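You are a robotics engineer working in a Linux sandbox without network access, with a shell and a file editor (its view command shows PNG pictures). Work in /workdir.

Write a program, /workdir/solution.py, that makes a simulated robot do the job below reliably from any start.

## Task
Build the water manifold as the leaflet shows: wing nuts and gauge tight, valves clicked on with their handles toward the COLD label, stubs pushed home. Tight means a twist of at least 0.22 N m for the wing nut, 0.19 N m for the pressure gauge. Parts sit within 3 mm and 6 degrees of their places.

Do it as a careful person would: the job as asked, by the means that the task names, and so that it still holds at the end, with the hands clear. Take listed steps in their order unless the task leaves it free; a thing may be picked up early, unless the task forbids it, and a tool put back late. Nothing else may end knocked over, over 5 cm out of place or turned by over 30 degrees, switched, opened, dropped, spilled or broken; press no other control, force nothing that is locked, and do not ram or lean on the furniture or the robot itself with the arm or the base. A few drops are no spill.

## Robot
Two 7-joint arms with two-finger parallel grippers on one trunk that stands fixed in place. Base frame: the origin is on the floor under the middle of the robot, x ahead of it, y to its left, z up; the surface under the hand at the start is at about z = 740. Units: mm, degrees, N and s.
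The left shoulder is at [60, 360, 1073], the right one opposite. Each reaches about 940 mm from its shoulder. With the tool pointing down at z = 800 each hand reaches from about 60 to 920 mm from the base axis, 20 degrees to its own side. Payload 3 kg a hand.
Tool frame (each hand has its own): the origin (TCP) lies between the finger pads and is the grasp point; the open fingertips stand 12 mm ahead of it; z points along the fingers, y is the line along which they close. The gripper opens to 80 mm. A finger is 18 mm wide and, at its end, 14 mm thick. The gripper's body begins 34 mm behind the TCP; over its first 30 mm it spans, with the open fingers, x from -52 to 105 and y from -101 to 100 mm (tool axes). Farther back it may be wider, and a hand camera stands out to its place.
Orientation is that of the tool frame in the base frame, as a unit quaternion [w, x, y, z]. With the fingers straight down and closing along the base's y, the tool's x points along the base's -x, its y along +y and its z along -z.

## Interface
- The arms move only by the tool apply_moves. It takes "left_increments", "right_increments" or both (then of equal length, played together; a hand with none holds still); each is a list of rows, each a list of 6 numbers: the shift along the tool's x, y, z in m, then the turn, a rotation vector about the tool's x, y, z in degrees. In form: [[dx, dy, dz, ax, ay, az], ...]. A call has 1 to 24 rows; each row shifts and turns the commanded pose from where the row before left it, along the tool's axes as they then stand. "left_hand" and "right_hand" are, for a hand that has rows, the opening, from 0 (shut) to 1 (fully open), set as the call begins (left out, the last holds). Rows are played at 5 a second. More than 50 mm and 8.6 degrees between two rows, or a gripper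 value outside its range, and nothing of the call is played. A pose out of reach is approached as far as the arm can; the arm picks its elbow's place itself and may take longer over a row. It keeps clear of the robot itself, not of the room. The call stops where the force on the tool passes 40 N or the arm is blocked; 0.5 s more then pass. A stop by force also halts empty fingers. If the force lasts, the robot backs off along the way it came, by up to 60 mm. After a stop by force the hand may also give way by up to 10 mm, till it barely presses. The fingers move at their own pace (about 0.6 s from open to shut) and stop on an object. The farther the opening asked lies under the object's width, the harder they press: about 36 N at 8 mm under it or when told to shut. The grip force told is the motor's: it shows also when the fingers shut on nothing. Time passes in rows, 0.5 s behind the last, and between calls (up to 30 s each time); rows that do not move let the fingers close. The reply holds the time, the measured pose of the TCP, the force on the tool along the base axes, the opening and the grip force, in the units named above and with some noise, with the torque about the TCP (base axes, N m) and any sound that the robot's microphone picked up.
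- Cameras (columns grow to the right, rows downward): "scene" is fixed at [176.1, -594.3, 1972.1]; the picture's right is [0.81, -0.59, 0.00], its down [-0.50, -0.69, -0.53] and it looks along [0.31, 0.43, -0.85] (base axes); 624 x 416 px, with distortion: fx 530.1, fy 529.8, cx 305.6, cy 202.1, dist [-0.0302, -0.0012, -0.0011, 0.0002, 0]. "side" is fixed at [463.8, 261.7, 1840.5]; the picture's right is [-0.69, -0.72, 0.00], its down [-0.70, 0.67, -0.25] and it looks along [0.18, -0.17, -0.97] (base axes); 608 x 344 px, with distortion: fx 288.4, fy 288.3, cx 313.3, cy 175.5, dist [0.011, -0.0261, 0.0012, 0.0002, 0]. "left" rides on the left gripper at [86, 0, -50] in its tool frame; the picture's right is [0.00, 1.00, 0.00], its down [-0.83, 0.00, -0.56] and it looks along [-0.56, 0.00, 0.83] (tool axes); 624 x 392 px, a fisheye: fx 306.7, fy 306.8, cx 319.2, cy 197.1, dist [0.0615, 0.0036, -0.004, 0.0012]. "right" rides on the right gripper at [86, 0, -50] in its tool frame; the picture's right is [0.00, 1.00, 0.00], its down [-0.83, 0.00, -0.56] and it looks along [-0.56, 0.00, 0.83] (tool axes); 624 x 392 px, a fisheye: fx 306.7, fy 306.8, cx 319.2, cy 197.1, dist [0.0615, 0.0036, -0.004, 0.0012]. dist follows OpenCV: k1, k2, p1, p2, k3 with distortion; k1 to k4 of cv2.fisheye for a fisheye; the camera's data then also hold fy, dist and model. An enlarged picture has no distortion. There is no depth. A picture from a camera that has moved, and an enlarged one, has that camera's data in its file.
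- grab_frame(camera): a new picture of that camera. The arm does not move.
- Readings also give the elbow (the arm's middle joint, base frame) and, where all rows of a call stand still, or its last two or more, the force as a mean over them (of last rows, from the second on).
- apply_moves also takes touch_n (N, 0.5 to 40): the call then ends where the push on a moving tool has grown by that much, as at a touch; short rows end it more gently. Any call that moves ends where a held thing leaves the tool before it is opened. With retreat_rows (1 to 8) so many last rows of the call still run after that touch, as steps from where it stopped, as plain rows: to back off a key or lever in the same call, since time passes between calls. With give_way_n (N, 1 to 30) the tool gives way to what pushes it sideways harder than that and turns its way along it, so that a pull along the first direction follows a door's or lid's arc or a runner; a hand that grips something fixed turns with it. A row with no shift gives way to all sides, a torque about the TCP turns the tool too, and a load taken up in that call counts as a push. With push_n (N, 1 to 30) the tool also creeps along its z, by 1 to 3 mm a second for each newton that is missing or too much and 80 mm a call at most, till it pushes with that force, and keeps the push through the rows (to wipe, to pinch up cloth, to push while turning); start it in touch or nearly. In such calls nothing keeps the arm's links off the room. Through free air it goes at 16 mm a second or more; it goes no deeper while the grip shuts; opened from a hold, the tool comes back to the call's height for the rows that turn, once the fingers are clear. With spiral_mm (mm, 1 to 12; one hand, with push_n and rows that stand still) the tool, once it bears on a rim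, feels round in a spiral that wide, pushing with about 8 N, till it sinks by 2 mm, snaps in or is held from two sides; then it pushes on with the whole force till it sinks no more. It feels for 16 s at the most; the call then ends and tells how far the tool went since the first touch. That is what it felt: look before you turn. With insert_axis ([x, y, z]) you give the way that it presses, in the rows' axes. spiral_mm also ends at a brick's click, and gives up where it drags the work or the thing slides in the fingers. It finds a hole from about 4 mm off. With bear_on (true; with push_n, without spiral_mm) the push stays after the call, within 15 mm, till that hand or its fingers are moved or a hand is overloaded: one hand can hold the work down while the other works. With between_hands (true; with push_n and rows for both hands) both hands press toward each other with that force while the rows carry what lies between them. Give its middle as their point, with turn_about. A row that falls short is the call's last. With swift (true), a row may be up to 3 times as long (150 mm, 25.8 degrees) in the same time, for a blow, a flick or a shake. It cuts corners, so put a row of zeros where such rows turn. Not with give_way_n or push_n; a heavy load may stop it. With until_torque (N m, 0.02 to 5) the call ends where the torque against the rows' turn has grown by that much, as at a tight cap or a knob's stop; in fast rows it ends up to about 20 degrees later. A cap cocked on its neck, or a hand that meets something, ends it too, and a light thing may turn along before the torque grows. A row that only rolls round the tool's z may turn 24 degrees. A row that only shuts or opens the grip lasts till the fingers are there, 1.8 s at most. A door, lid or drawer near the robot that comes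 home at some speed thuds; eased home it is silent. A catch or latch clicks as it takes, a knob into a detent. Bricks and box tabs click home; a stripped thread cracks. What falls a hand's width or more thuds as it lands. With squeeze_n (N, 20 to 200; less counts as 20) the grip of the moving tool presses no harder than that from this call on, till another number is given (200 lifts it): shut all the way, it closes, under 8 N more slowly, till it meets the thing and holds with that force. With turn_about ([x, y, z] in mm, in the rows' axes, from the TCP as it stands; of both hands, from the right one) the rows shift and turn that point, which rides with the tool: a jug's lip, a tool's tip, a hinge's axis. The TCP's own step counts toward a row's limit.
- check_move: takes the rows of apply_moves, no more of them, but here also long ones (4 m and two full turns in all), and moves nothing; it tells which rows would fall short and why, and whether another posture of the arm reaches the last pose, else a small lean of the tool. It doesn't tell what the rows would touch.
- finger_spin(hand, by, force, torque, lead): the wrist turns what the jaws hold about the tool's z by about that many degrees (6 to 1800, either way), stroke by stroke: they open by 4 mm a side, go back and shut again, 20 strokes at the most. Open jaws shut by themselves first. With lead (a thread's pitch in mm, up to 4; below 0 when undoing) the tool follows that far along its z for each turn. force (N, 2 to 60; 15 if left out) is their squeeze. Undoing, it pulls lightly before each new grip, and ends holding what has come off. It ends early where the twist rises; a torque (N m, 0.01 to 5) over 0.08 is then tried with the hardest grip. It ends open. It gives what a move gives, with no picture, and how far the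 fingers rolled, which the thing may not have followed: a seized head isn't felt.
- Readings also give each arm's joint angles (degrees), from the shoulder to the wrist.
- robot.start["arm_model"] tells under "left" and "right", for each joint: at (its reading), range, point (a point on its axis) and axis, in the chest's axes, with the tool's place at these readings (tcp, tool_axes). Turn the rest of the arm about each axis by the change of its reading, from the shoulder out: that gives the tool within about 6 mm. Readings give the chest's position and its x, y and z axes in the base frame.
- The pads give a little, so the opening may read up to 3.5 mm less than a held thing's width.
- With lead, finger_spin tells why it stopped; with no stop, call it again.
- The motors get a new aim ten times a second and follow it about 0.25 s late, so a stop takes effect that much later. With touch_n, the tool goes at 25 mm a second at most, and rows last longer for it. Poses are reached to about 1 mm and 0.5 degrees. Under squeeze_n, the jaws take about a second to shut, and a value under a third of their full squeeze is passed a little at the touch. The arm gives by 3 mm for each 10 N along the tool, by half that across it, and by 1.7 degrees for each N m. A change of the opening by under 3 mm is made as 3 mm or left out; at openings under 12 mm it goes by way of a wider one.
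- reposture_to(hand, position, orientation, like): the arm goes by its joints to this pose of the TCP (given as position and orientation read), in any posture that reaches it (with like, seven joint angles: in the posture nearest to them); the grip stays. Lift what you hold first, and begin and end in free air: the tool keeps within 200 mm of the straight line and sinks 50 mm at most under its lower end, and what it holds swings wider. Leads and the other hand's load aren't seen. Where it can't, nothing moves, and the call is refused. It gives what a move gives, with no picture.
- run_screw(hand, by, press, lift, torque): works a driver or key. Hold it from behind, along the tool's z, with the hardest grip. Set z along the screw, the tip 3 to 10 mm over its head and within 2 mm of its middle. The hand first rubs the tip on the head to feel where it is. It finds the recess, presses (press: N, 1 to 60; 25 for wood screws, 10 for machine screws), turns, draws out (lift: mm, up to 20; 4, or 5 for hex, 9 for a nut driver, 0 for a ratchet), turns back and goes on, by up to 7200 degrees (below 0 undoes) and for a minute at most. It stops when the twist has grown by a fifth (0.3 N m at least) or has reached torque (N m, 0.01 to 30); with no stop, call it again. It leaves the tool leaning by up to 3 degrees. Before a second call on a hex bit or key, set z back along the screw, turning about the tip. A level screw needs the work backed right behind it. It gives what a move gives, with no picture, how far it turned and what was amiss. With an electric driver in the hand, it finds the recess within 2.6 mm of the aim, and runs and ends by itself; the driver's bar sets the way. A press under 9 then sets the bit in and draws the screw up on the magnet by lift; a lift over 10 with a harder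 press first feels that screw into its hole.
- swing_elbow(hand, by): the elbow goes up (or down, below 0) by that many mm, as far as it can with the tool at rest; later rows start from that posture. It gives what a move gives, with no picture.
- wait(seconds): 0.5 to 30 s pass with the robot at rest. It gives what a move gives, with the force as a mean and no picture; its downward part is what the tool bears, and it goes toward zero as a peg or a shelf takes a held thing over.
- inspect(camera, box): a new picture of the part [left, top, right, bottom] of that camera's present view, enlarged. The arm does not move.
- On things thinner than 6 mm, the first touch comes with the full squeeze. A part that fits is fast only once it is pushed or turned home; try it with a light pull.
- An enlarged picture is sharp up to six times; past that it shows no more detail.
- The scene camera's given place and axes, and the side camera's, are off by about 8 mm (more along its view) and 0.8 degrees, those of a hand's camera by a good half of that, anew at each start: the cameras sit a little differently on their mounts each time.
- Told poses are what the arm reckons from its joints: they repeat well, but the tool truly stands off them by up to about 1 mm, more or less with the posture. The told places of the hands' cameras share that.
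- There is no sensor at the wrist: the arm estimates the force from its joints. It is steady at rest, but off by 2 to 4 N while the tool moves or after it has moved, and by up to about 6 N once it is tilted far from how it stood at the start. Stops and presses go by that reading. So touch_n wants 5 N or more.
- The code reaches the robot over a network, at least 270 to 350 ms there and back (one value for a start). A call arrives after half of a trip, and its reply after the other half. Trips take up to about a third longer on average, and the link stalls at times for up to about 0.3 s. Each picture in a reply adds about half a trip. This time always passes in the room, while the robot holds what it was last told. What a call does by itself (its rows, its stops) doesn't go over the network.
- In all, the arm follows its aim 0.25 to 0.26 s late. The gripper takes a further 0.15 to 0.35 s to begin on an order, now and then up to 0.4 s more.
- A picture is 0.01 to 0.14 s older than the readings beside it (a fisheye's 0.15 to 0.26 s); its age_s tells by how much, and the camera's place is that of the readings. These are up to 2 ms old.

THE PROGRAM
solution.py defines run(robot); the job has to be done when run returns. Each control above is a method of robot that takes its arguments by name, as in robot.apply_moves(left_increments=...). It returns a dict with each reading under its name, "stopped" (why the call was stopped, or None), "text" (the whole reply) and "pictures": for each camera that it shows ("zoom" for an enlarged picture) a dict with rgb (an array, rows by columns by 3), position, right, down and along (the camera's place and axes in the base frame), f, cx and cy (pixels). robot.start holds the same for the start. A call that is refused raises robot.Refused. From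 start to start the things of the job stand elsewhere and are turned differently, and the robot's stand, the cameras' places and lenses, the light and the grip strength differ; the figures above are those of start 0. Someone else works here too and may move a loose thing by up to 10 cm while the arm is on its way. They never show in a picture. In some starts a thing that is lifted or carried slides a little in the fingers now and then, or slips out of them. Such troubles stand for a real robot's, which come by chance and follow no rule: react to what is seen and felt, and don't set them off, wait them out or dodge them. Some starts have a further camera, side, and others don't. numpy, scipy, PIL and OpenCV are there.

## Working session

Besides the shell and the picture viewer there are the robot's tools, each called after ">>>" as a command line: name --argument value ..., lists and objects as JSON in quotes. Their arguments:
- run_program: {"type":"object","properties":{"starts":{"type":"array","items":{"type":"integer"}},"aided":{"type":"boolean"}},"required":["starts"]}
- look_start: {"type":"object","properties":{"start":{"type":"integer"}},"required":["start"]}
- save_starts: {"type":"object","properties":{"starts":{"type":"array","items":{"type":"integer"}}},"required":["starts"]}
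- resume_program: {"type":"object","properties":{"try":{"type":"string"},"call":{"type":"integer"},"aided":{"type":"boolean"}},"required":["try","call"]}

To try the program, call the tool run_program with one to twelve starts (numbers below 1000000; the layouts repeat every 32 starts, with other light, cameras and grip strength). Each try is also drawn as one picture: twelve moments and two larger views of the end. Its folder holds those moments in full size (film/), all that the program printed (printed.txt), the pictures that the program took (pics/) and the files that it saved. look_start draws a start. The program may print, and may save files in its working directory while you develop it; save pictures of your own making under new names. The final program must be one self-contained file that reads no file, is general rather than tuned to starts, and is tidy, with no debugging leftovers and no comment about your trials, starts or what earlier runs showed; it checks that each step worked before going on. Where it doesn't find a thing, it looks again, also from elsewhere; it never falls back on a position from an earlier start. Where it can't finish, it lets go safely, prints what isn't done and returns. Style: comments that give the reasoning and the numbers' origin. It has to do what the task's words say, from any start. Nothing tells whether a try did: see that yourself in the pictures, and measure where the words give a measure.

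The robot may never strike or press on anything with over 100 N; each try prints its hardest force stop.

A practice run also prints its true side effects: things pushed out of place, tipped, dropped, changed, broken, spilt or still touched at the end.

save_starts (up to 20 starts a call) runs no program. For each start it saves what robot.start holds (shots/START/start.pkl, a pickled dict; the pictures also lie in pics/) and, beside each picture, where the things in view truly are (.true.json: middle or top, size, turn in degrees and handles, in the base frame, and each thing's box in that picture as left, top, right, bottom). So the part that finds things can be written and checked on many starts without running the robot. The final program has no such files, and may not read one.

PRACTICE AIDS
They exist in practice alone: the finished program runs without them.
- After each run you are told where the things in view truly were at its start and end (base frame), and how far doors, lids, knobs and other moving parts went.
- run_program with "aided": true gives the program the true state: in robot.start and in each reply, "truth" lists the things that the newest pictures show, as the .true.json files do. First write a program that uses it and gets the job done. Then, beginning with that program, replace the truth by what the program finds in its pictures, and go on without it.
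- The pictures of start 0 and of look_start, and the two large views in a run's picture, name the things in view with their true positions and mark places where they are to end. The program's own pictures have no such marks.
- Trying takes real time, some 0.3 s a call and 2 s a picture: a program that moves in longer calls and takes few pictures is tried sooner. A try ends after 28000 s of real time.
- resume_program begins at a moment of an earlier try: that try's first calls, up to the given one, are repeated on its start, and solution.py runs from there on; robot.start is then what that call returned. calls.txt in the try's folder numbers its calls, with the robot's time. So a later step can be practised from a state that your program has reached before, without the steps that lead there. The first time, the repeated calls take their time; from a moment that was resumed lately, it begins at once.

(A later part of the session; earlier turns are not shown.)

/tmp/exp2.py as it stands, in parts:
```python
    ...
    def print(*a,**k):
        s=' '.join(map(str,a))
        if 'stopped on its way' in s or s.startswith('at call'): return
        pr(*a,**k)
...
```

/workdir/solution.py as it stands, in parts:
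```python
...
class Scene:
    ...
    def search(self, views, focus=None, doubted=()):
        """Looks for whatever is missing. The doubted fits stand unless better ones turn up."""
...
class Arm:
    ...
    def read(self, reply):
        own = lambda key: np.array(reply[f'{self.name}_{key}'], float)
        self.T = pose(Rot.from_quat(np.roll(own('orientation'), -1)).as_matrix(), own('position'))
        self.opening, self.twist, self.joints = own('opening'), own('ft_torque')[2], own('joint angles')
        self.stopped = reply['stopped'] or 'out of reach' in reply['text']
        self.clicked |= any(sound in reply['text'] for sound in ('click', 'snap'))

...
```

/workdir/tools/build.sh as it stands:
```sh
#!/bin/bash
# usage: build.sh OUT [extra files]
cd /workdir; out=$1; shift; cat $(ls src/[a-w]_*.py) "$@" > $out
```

```bash
cd /workdir && cat src/d_vision.py src/e_things.py; sed -n '50,72p' src/i_plan.py
```

```text
# ---------------------------------------------------------------------------------------------
# Seeing: a coarse search by colour, then a fit of the shape's edges to the pictures
# ---------------------------------------------------------------------------------------------

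# The hand camera's nominal place in the tool frame.
CAMERA = pose(np.transpose([[0, 1, 0], [-0.827, 0, -0.5622], [-0.5622, 0, 0.827]]), [86.3, 0, -51])


def tints(rgb):
    """Red over green, green over blue and brightness, as logarithms: light only adds to them."""
    logs = np.log(cv2.GaussianBlur(rgb.astype(np.float32), (0, 0), 0.8) + 8)
    return logs[..., 0] - logs[..., 1], logs[..., 1] - logs[..., 2], logs.mean(2)


def sample(image, uv):
    uv = uv.astype(np.float32)
    return cv2.remap(image, uv[..., 0], uv[..., 1], cv2.INTER_LINEAR)


class View:
    """One enlarged picture of a hand camera; these have no distortion."""

    def __init__(self, picture, arm):
        self.arm = arm
        self.told = pose(np.transpose([picture['right'], picture['down'], picture['along']]),
                         picture['position'])
        self.f, self.centre = picture['f'], np.array([picture['cx'], picture['cy']])
        self.slack = np.zeros(3)        # how far the arm truly stood off its told pose
        self.rgb = picture['rgb']
        smooth = cv2.GaussianBlur(self.rgb.astype(np.float32), (0, 0), 0.9)
        slopes = [cv2.Sobel(smooth, -1, *d) / 8 for d in ((1, 0), (0, 1))]
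        self.opening = arm.opening
        self.cover_fingers()
        # A survey holds ten views at once, so these are kept as small integers.
        self.maps = np.uint8(255 * self._classify(slopes) + 0.5)
        self.slopes = [np.int16(256 * slope) for slope in slopes]

    def share(self, colour, uv):
        return sample(self.maps[colour], uv) / 255

    def cover_fingers(self):
        self.free = np.zeros(self.rgb.shape[:2], np.float32)
        self.free[3:-3, 3:-3] = 1
        for corners in finger_corners(self.opening):
            self.paint(self.free, apply(self.tool, corners), 0, int(1.5 + self.f / 60))

    @property
    def camera(self):
        return shift(*self.slack) @ self.told @ self.arm.mount

    @property
    def tool(self):
        return shift(*self.slack) @ self.told @ inv(CAMERA)

    def _classify(self, slopes):
        """How much each pixel looks like each colour. The bench's wood is the reference, which
        takes out the camera's cast and exposure; the ramps lie midway between the colours."""
        red, yellow, light = tints(self.rgb)
        if self.arm.wood is None:
            self.arm.wood = np.median(red[self.free > 0]), np.median(yellow[self.free > 0])
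        red, yellow = red - self.arm.wood[0], yellow - self.arm.wood[1]
        woody = (np.abs(red) < 0.07) & (np.abs(yellow) < 0.12) & (light > 4.2)
        light = light - (np.median(light[woody]) if woody.sum() > 2000 else 5.05)
        maps = np.zeros((SEAM + 1,) + light.shape, np.float32)
        maps[RED] = ramp(red, 0.3, 0.55)
        maps[BLUE] = ramp(-yellow, 0.33, 0.5) * ramp(-red, 0.1, 0.25)
        maps[BRASS] = ramp(yellow + 0.55 * np.maximum(light, -1.1), 0.15, 0.4) * (1 - maps[RED])
        plain = 1 - maps[[RED, BLUE, BRASS]].max(0)
        maps[BLACK] = ramp(-light - 0.7 * np.maximum(yellow, -0.2), 0.55, 0.85) * plain
        maps[BLACK] *= 1 - ramp(yellow + 0.5 * light, -0.35, -0.15)
        # Wood grows more colourful in the shade, so there a smaller lack of colour means grey.
        maps[GREY] = ramp(-red - yellow - 0.22 * np.clip(light, -0.8, 0), 0.1, 0.2) * plain * (1 - maps[BLACK])
        maps[WOOD] = plain * (1 - maps[BLACK]) * (1 - maps[GREY])
        # Wood on wood shows only by a seam of shadow.
        steep = np.hypot(*[np.abs(s).mean(2) for s in slopes])
        pure = cv2.erode(plain * (1 - maps[GREY]), np.ones((5, 5)))
        maps[SEAM] = cv2.GaussianBlur(cv2.dilate(ramp(steep, 3, 10) * pure, np.ones((3, 3))), (0, 0), 1)
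        return maps

    def project(self, points):
        local = apply(inv(self.camera), points)
        depth = np.maximum(local[..., 2], 1)
        return self.f * local[..., :2] / depth[..., None] + self.centre, depth

    def paint(self, image, corners, value, grow=0):
        uv = np.clip(self.project(corners)[0], -9000, 9000).round().astype(np.int32)
        rim = cv2.convexHull(uv)
        cv2.fillConvexPoly(image, rim, value)
        if grow:
            cv2.polylines(image, [rim], True, value, 2 * grow + 1)

    def shows(self, point, radius=0):
        uv, depth = self.project(point)
        margin = radius * self.f / depth
        return depth > 30 and (uv > -margin).all() and (uv < self.rgb.shape[1::-1] + margin).all()


def sight_fingers(views):
    """A first measure of where a camera sits, good to 1 mm: the two black patches that stay put
    in like views from several places are the open fingertips."""
    view = views[0]
    dark = np.uint8(np.median([v.maps[BLACK] for v in views], 0) > 127)
    dark = cv2.morphologyEx(dark, cv2.MORPH_OPEN, np.ones((9, 9)))
    _, _, sizes, middles = cv2.connectedComponentsWithStats(dark)
    middles = middles[1 + np.argsort(-sizes[1:, cv2.CC_STAT_AREA])[:2]]
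    rays = np.c_[(middles[np.argsort(middles[:, 0])] - view.centre) / view.f, np.ones(len(middles))]
    tips = apply(inv(CAMERA), [[-1.6, -46, 2.3], [-1.6, 46, 2.3]])
    if len(rays) == 2:
        place = tips.mean(0) - rays.mean(0) * norm(tips[1] - tips[0]) / norm(rays[1] - rays[0])
        if norm(place) < 25:
            view.arm.mount = shift(*place)
    for view in views:
        view.cover_fingers()


def in_sight(points, thing, view, others):
    """Which points of a thing are in the picture, hidden by no finger, no other thing and not by itself."""
    eye = view.camera[:3, 3]
    spread = lambda t: np.degrees(np.arcsin(min(1, t.shape.radius / norm(t.middle - eye))))
    seen = sample(view.free, view.project(points)[0][None])[0] > 0.99
    for other in dict.fromkeys([thing, *others]):
        if angle(other.middle - eye, thing.middle - eye) < spread(other) + spread(thing):
            into, swell = inv(other.T), -0.2 if other is thing else 0.3
            seen[seen] = ~other.shape.hides(apply(into, points[seen]), apply(into, eye), swell)
    return seen


class EdgeSearch:
    """The edges of the picture that lie across a thing's outline, within reach mm of it.
    J tells how the outline moves in the picture as the thing shifts, and turns about the pivot."""

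    def __init__(self, thing, view, others, reach, pivot):
        shape, camera = thing.shape, view.camera
        seen, rim = shape.outline(apply(inv(thing.T), camera[:3, 3]))
        points = apply(thing.T, shape.edge[seen])
        uv, depth = view.project(points)
        keep = in_sight(points, thing, view, others) if len(seen) else np.zeros(0, bool)
        self.count = keep.sum()
        if not self.count:
            return
        seen, rim, points, uv, depth = seen[keep], rim[keep], points[keep], uv[keep], depth[keep]
        R = thing.T[:3, :3]
        along = view.project(points + shape.tangent[seen] @ R.T)[0] - uv
        across = unit(along)[:, ::-1] * [1, -1]
        outward = view.project(points + (shape.side_a + shape.side_b)[seen] @ R.T)[0] - uv
        across *= np.where((outward * across).sum(1) < 0, -1, 1)[:, None]
        self.scale = view.f / np.median(depth)
        # Each sample counts by the length of edge that it stands for.
        self.weight = np.minimum(norm(along) * shape.length[seen] / 4, 1.5)
        self.points = points
        # The shift of an edge in the picture for a shift of its point in the room.
        self.rate = np.c_[across * view.f, -((uv - view.centre) * across).sum(1)] / depth[:, None]
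        self.rate = self.rate @ camera[:3, :3].T

        self.span = int(max(reach * self.scale, 3)) + 2
        steps = np.arange(-self.span, self.span + 1)
        line = uv[:, None] + steps[:, None] * across[:, None]
        gx, gy = (sample(s, line) / np.float32(256) for s in view.slopes)
        nx, ny = across.T[:, :, None, None]
        steep = norm(gx * nx + gy * ny)
        left, mid, right = steep[:, :-2], steep[:, 1:-1], steep[:, 2:]
        strength = np.maximum(mid - norm(gx * ny - gy * nx)[:, 1:-1] - 1, 0)
        strength *= (mid >= left) & (mid > right) & (sample(view.free, line)[:, 1:-1] > 0.99)
        where = steps[1:-1] + 0.5 * (left - right) / np.minimum(left - 2 * mid + right, -1e-6)
        merit = strength / (strength + 4)
        # On a rim the true edge has the piece's own colour inside and another outside.
        # A search that reaches far would meet too many other edges, so it takes only these.
        colours, doubt = shape.edge_colour[seen], 0.45 * (reach < 9)
        belief = np.full_like(merit, float(reach < 9))
        for colour in set(colours[rim]) - {WOOD, UNSURE}:
            rows = rim & (colours == colour)
            out = 2 * across[rows, None]
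            inner, outer = (view.share(colour, line[rows, 1:-1] + s) for s in (-out, out))
            belief[rows] = doubt + (1 - doubt) * ramp(inner - outer, 0, 0.5)
        merit *= belief
        best = np.argsort(-merit, 1)[:, :5]
        self.where, self.merit, strength = (np.take_along_axis(a, best, 1) for a in (where, merit, strength))
        self.strong = strength / (strength + 1.5)
        self.J = np.c_[self.rate, np.cross(points - pivot, self.rate)]

    def match(self, moved, width):
        """For each sample, once moved by so many pixels: its edge, and how much to trust it."""
        trust = self.merit / (1 + ((self.where - moved[..., None]) / width) ** 2) ** 2
        best = trust.argmax(-1)
        return self.where[np.arange(self.count), best], trust.max(-1) * self.weight

    def support(self):
        """How much of the outline lies on an edge, and how much outline there is."""
        near = np.exp(-(self.where / (0.9 + 0.25 * self.scale)) ** 2)
        return ((self.strong * near).max(1) * self.weight).sum(), self.weight.sum()


def searches_for(thing, views, others, reach):
    parts = [thing, *thing.riders]
    found = [(view, EdgeSearch(part, view, [*parts, *others], reach, thing.middle))
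             for part in parts for view in views if view.shows(part.middle, part.shape.radius)]
    return [(view, s) for view, s in found if s.count]


def snap(thing, views, others, reach):
    """Moves the thing to the best of many short fits. One alone may catch on a parallel edge."""
    searches = [s for _, s in searches_for(thing, views, others, reach)]
    # The starts are spread so that the outline moves by about half the reach in each of them.
    motion = np.vstack([s.J / s.scale for s in searches] + [np.zeros((1, 6))])
    narrowness = np.diag(thing.give ** -2) + motion.T @ motion / len(motion) / (reach / 3) ** 2
    steps = np.random.default_rng(0).normal(size=(40, 6)) @ np.linalg.inv(np.linalg.cholesky(narrowness))
    steps *= np.linspace(0, 1.2, 40)[:, None]
    for narrowing in (0.3, 0.3, 0.2, 0.2, 0.12, 0.12, 0.06):
        H, g = np.tile(np.diag(thing.give ** -2), (len(steps), 1, 1)), np.zeros_like(steps)
        score = -((steps / thing.give) ** 2).sum(1) / 2
        for s in searches:
            width = max(narrowing * reach * s.scale, 1.5)
            target, trust = s.match(steps @ s.J.T, width)
            weighted = s.J.T * trust[:, None] / max(1.5, width / 2) ** 2
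            H += weighted @ s.J
            g += (weighted @ target[..., None])[..., 0]
            score += trust.sum(1)
        steps = np.linalg.solve(H, g[..., None])[..., 0]
    thing.budge(steps[score.argmax()])


def fit(things, views, others=(), reaches=(2, 1), slack=0.5, calibrate=False):
    """Moves the things till their outlines lie on the edges in all views (Gauss-Newton).

    A thing's give says how far it may leave its pose. Each view may be off by slack mm, the arm's
    own error; with calibrate, the cameras' mounts are found as well."""
    arms = list(dict.fromkeys(view.arm for view in views)) if calibrate else []
    slacks, mounts = 6 * len(things), 6 * len(things) + 3 * len(views)
    prior = np.concatenate([thing.give for thing in things] + [np.full(3 * len(views), slack)]
                           + [[1, 1, 1, 0.01, 0.01, 0.01]] * len(arms)) ** -2.0
    drift = np.zeros(len(prior))
    drift[slacks:mounts] = np.ravel([view.slack for view in views])
    for reach in reaches:
        terms = []
        for i, thing in enumerate(things):
            for view, s in searches_for(thing, views, [*things, *others], reach):
                index = [6 * i + np.arange(6), slacks + 3 * views.index(view) + np.arange(3)]
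                J = [s.J, -s.rate]
                if calibrate:
                    index.append(mounts + 6 * arms.index(view.arm) + np.arange(6))
                    lever = np.cross(s.points - view.camera[:3, 3], s.rate)
                    J += [-s.rate @ view.told[:3, :3], -lever @ view.told[:3, :3]]
                terms.append((s, np.concatenate(index), np.hstack(J)))
        step = np.zeros(len(prior))
        for narrowing in (0.6, 0.6, 0.45, 0.45, 0.3, 0.3):
            H, g = np.diag(prior), -prior * drift
            for s, index, J in terms:
                width = max(narrowing * reach * s.scale, 1.3)
                target, trust = s.match(J @ step[index], width)
                # Neighbouring samples share their errors, so each counts as 1.5 px uncertain.
                weighted = J.T * trust / max(1.5, width / 2) ** 2
                H[np.ix_(index, index)] += weighted @ J
                g[index] += weighted @ target
            step = np.linalg.solve(H, g)
        drift += step
        for i, thing in enumerate(things):
            thing.budge(step[6 * i:6 * i + 6])
        for j, view in enumerate(views):
            view.slack = view.slack + step[slacks + 3 * j:slacks + 3 * j + 3]
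        for k, arm in enumerate(arms):
            arm.mount = nudge(arm.mount, step[mounts + 6 * k:mounts + 6 * k + 6])


def edge_score(thing, views, others=()):
    """The share of the thing's visible outline that lies on edges in the pictures."""
    hit, length = sum((s.support() for _, s in searches_for(thing, views, others, 0.5)), np.array([0, 10]))
    return hit / length


# ---------------------------------------------------------------------------------------------
# Kinds of things: how they can lie, and where the fingers can pinch them
# ---------------------------------------------------------------------------------------------

TABLE = 740
ROUND = range(0, 360, 15)
PLAY = 10       # the fingers open this much wider than what they take
MOST_LEAN = 58  # beyond this the gripper's body meets the bench, unless it holds a thing high up


class Pinch:
    """A point between two faces that lie width apart along the y of frame. A round one can be
    pinched from any side about the frame's z. The cost says how little it is liked. aligns: whether
    fingers that come askew turn the thing into line as they shut."""

    def __init__(self, frame, width, cost=0, sides=(0, 180), play=PLAY, aligns=False):
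        self.frame, self.width, self.cost, self.sides = frame, width, cost, sides
        self.opening, self.aligns = width + play, aligns


class Put:
    """A way to set a thing down on the bench, the number of the rest that it then rolls into by
    itself, and that roll in the thing's own frame. lean: how far the hand may lean for it."""

    def __init__(self, kind, T, rest, lean):
        self.T, self.rest, self.lean = T, rest, lean
        spin = offset(T, kind.rests[rest])[3:]
        radius = apply(np.array([T, kind.rests[rest]]), kind.shape.middle)[:, 2].mean()
        self.roll = inv(T) @ shift(*np.cross(spin, UP) * radius) @ kind.rests[rest]
        # The farther it has to roll, the less sure is where it ends.
        self.cost = 4 * norm(spin) ** 0.5


class Kind:
    """rests: how it lies on a level top; leans: how else it is found, propped on something;
    lifts: how far above the bench; tips: how else it may be set down, each with the rest that it ends in.
    twins: the turns about its z after which it looks the same; doubles: the moves after which it
    nearly does; reversible: whether either end may be the lower."""

    def __init__(self, name, shape, count=1, rests=(np.eye(4),), pinches=(), leans=(), lifts=(0,),
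                 twins=(0,), doubles=(), tips=(), reversible=False):
        self.name, self.shape, self.count, self.pinches, self.lifts = name, shape, count, pinches, lifts
        self.twins, self.doubles = turn('z', twins), doubles
        self.round = twins is ROUND
        # The moves that make another hold of a hold; a round thing is held with its y across the jaws.
        self.swaps = turn('z', [0, 180]) if self.round else self.twins
        if reversible:
            self.swaps = np.vstack([self.swaps, self.swaps @ shift(*2 * shape.middle) @ turn('y', 180)])
        placed = lambda R: self.grounded(R @ shift(*-shape.middle), 0)
        self.rests, self.leans = [placed(R) for R in rests], [placed(R) for R in leans]
        self.puts = ([Put(self, T, rest, MOST_LEAN) for rest, T in enumerate(self.rests)]
                     + [Put(self, placed(R), rest, 75) for R, rest in tips])

    def grounded(self, T, level):
        return shift(z=level - apply(T, self.shape.corners)[..., 2].min(-1)) @ T

    def righting(self, T):
        """The rotation vector that leads from T to the nearest rest."""
        ups = np.vstack([(T @ self.twins)[:, :3, :3] @ rest[2, :3] for rest in self.rests])
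        up = ups[ups[:, 2].argmax()]
        return unit(np.cross(up, UP)) * np.radians(angle(up, UP))


def manifold_kind(name, colour):
    bar = [Pinch(shift(x, 0, 14) @ turn('x', roll), BAR, abs(x) / 40)
           for x in (0, -25, 25, -50, 50) for roll in (0, 90)]
    # Only by the very end of a port can a manifold that lies on its side be righted.
    ports = [Pinch(shift(x, 0, z) @ turn('z', 90), 12.4, cost + abs(x) / 40)
             for x in PORTS[colour] for z, cost in ((35, 2), (46, 5), (48, 6))]
    return Kind(name, manifold_shape(colour), 1, turn('x', [0, 90, -90]), bar + ports,
                doubles=[turn('z', 180), *shift(z=14) @ turn('x', [45, -45]) @ shift(z=-14)])


def valve_kind(name, colour):
    # Lying, it rolls till the handle touches, 107 degrees from the top, unless something stops it.
    lying = lambda roll, pitch=2: turn('y', pitch) @ turn('x', roll) @ turn('y', 90) @ turn('z', -90)
    body = [Pinch(shift(z=z), 24, cost, ROUND, aligns=True)
            for z, cost in ((3, 1), (8, 1), (28, 0.5), (48, 0), (52, 0.3), (55, 0.7))]
    ends = Pinch(shift(z=28) @ turn('x', 90), 56, 1.5)
    leans = ([lying(roll) for roll in (165, 70, 10)]
             + [lying(roll, pitch) for roll in (120, 80) for pitch in (14, -14)])
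    tips = [(lying(roll * side), rest) for roll in (25, 45, 65, 85, 125, 145) for side, rest in ((1, 1), (-1, 2))]
    return Kind(name, valve_shape(colour), len(PORTS[colour]), [np.eye(4), lying(107), lying(-107)],
                body + [ends], leans, (0, 10), tips=tips,
                doubles=[shift(z=56) @ turn('y', 180), *turn('z', [45, -45, 110, -110, 180])])


def stub_kind(name, colour):
    return Kind(name, stub_shape(colour), len(PORTS[colour]), turn('y', [0, 90]),
                [Pinch(shift(z=z), 15.6, cost, ROUND) for z, cost in ((8, 0), (45, 1), (82, 0))],
                turn('y', [70, 45, 20]), (0, 8), ROUND, reversible=True)


BOARD = Kind('board', board_shape())
MANIFOLD = {BLUE: manifold_kind('cold manifold', BLUE), RED: manifold_kind('hot manifold', RED)}
VALVE = {BLUE: valve_kind('blue valve', BLUE), RED: valve_kind('red valve', RED)}
STUB = {BLUE: stub_kind('blue stub', BLUE), RED: stub_kind('red stub', RED)}
# A strap that has fallen on its side or its back is stood on end, leaning so that it topples onto its legs.
STRAP = Kind('strap', strap_shape(), 2, turn('y', [0, 90, 180]),
             [Pinch(shift(0, y, 13.5) @ turn('z', 90), 24, abs(y) / 40, aligns=True) for y in (0, -20, 20, -40, 40)]
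             + [Pinch(shift(0, y, z) @ turn('z', 90), 24, 4) for y in (-58, 58) for z in (6, 0)]
             + [Pinch(shift(x, y, 8) @ turn('x', 90), 16, 4, play=26) for x in (-5, 5) for y in (-60, 60)],
             [*turn('x', [15, 32, 48, 165, 148])], twins=(0, 180), doubles=[shift(z=27) @ turn('y', 180)],
             tips=[(turn('x', lean), 0) for lean in (68, 60)])
# The nut is pinched across its hub, with one finger between the wings, or from wing tip to wing tip.
# One that has fallen onto its wings is tipped over.
NUT = Kind('wing nut', nut_shape(), 2, turn('x', [0, 90, 122, 180]),
           [Pinch(shift(z=8), 17.8), Pinch(shift(z=7) @ turn('x', 90), 14, 2, play=28, aligns=True)]
           + [Pinch(shift(z=z) @ turn('z', 90), 43.6, cost) for z, cost in ((17, 0.5), (14, 3))],
           twins=(0, 180), tips=[(turn('x', 160), 2)])
GAUGE = Kind('gauge', gauge_shape(), 1, turn('y', [0, 180, 66, 90]),
             [Pinch(shift(z=43), 50, 0, ROUND), Pinch(shift(z=7), 21, 1, ROUND),
              Pinch(shift(z=18), 20, 1, ROUND)], turn('y', [155, 20]), (0, 10), ROUND)
LEAFLET = Kind('leaflet', leaflet_shape())
RACK = Kind('rack', rack_shape())
PEG_BOARD = Kind('peg board', peg_board_shape(110, 50, (-80, 26), (0, 26), (80, 26), (-40, -26), (40, -26)))
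STAND = Kind('gauge stand', peg_board_shape(30, 30, (0, 0)), twins=(0, 90, 180, 270))

# How far a thing may be from where it is believed to be: mm along, and radians about, the base axes.
LOOSE = np.array([10, 10, 6, 0.4, 0.4, 0.4])
FLAT = np.array([10, 10, 0.3, 0.002, 0.002, 0.3])


class Thing:
    def __init__(self, kind, T, give=LOOSE):
        self.kind, self.shape, self.T, self.give = kind, kind.shape, T, give
        self.riders = []        # the things fitted to it, which move with it
        self.places = []        # where it has been set down

    @property
    def middle(self):
        return apply(self.T, self.shape.middle)

    def put(self, T):
        move = T @ inv(self.T)
        for rider in self.riders:
            rider.T = move @ rider.T
        self.T = T

    def budge(self, step):
        self.put(nudge(self.T @ shift(*self.shape.middle), step) @ shift(*-self.shape.middle))

    def copy(self, T, give):
        twin = Thing(self.kind, self.T, give)
        twin.riders = [Thing(rider.kind, rider.T) for rider in self.riders]
        twin.put(T)
        return twin
        heights[i:k, j:m] = np.maximum(heights[i:k, j:m], np.where(top >= bottom, top, 0))

    def cells(self, points):
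        return np.clip((points[..., :2] - self.LOW) / self.STEP, 0, self.SIZE - 1).round().astype(int)

    def height(self, points, margin):
        """The greatest height within margin mm of the points."""
        if margin not in self.grown:
            shape = cv2.MORPH_ELLIPSE if margin < 20 else cv2.MORPH_RECT
            disc = cv2.getStructuringElement(shape, (2 * margin // self.STEP + 1,) * 2)
            self.grown[margin] = cv2.dilate(self.grown[0], disc)
        cells = self.cells(points)
        return self.grown[margin][cells[..., 0], cells[..., 1]]

    def above(self, points, margin):
        """By how much the lowest of each set of points clears it."""
        return (points[..., 2] - self.height(points, margin)).min(-1)

    def balls_above(self, middles):
        """The same for balls as thick as the arm's links, 55 mm in radius."""
        cells = self.cells(middles) // 4
        return (middles[..., 2] - self._ball_floor[cells[..., 0], cells[..., 1]]).min(-1)
```

```bash
cd /workdir && tools/build.sh solution.py && wc -l solution.py && awk 'length>120{print FILENAME": "FNR": "length}' solution.py; python3 - <<'EOF'
import ast,re,collections
s=open('/workdir/solution.py').read();t=ast.parse(s)
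words=collections.Counter(re.findall(r'[A-Za-z_]\w*',s))
for n in ast.walk(t):
    names=[]
    if isinstance(n,(ast.FunctionDef,ast.ClassDef)): names=[n.name]
    elif isinstance(n,ast.Name) and isinstance(n.ctx,ast.Store): names=[n.id]
    elif isinstance(n,ast.Attribute) and isinstance(n.ctx,ast.Store): names=[n.attr]
    elif isinstance(n,ast.arg): names=[n.arg]
    elif isinstance(n,ast.alias): names=[n.asname or n.name]
    for x in names:
        if words[x]<2: print('once',x,n.lineno)
# attributes stored but never loaded
st={n.attr for n in ast.walk(t) if isinstance(n,ast.Attribute) and isinstance(n.ctx,ast.Store)}
ld={n.attr for n in ast.walk(t) if isinstance(n,ast.Attribute) and isinstance(n.ctx,ast.Load)}
print('attrs never read',st-ld)
for f in ast.walk(t):
    if isinstance(f,ast.FunctionDef):
        stn={n.id for n in ast.walk(f) if isinstance(n,ast.Name) and isinstance(n.ctx,ast.Store)}|{a.arg for a in f.args.args}
        ldn={n.id for n in ast.walk(f) if isinstance(n,ast.Name) and isinstance(n.ctx,ast.Load)}
        u=stn-ldn-{'_','self'}
        if u: print('unused in',f.name,u)
print([l for l in s.split('\n') if re.search(r'open\(|pickle|truth|print\(|trial|start \d|layout',l)])
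EOF
(time TROUBLE=1 python3 tools/fake.py 27 2>&1 | tail -12) 2>&1 | cut -c1-200
```

```text
2245 solution.py
once __getitem__ 1377
once __len__ 1380
attrs never read set()
["            print('Not done:', ', '.join(seat.name for seats in self.steps for seat in seats if not seat.done))", "                print('Setback:', setback if isinstance(setback, Setback) else repr(setback))"]
Setback: the fingers did not get the wing nut
Setback: the fingers did not get the wing nut
27 OK t 1409 calls 622 pics 152 real 213 minres 9 rman:0/0 rman:15/15 rstr:5/5 rstr:10/10* rstr:5/5 lnut:9/10* lnut:45/45 rnut:35/35* rnut:45/45 lgau:0/0 lval:37/39* lval:0/0 lval:8/8* lval:46/44* lva

real	3m33.575s
user	3m12.047s
sys	0m17.768s
```

```bash
cd /workdir && cp solution.py old/solution_0650_clean.py && cp -r src old/src_0650; head -c 900 runs/039_start191/calls.txt
```

```text
1 1.1 s apply_moves
2 2.4 s apply_moves
3 5.2 s apply_moves
4 8.0 s apply_moves
5 8.3 s inspect
6 11.5 s apply_moves
7 11.8 s inspect
8 14.9 s apply_moves
9 15.2 s inspect
10 18.4 s apply_moves
11 18.8 s inspect
12 22.8 s apply_moves
13 23.1 s inspect
14 28.9 s apply_moves
15 30.4 s reposture_to
16 32.2 s apply_moves
17 32.5 s inspect
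18 35.8 s apply_moves
19 36.1 s inspect
20 39.4 s apply_moves
21 39.7 s inspect
22 42.9 s apply_moves
23 43.2 s inspect
24 47.3 s apply_moves
25 47.6 s inspect
26 83.4 s apply_moves
27 84.8 s reposture_to
28 89.4 s apply_moves
29 89.8 s inspect
30 95.8 s apply_moves
31 97.2 s apply_moves
32 100.9 s apply_moves
33 101.2 s inspect
34 101.9 s inspect
35 105.8 s apply_moves
36 106.1 s inspect
37 110.0 s apply_moves
38 111.4 s apply_moves
39 113.3 s apply_moves
40 113.6 s inspect
41 119.2 s apply_moves
42 119.5 s inspect
43 124.8 s apply_moves
44 126.2 s apply_m
```

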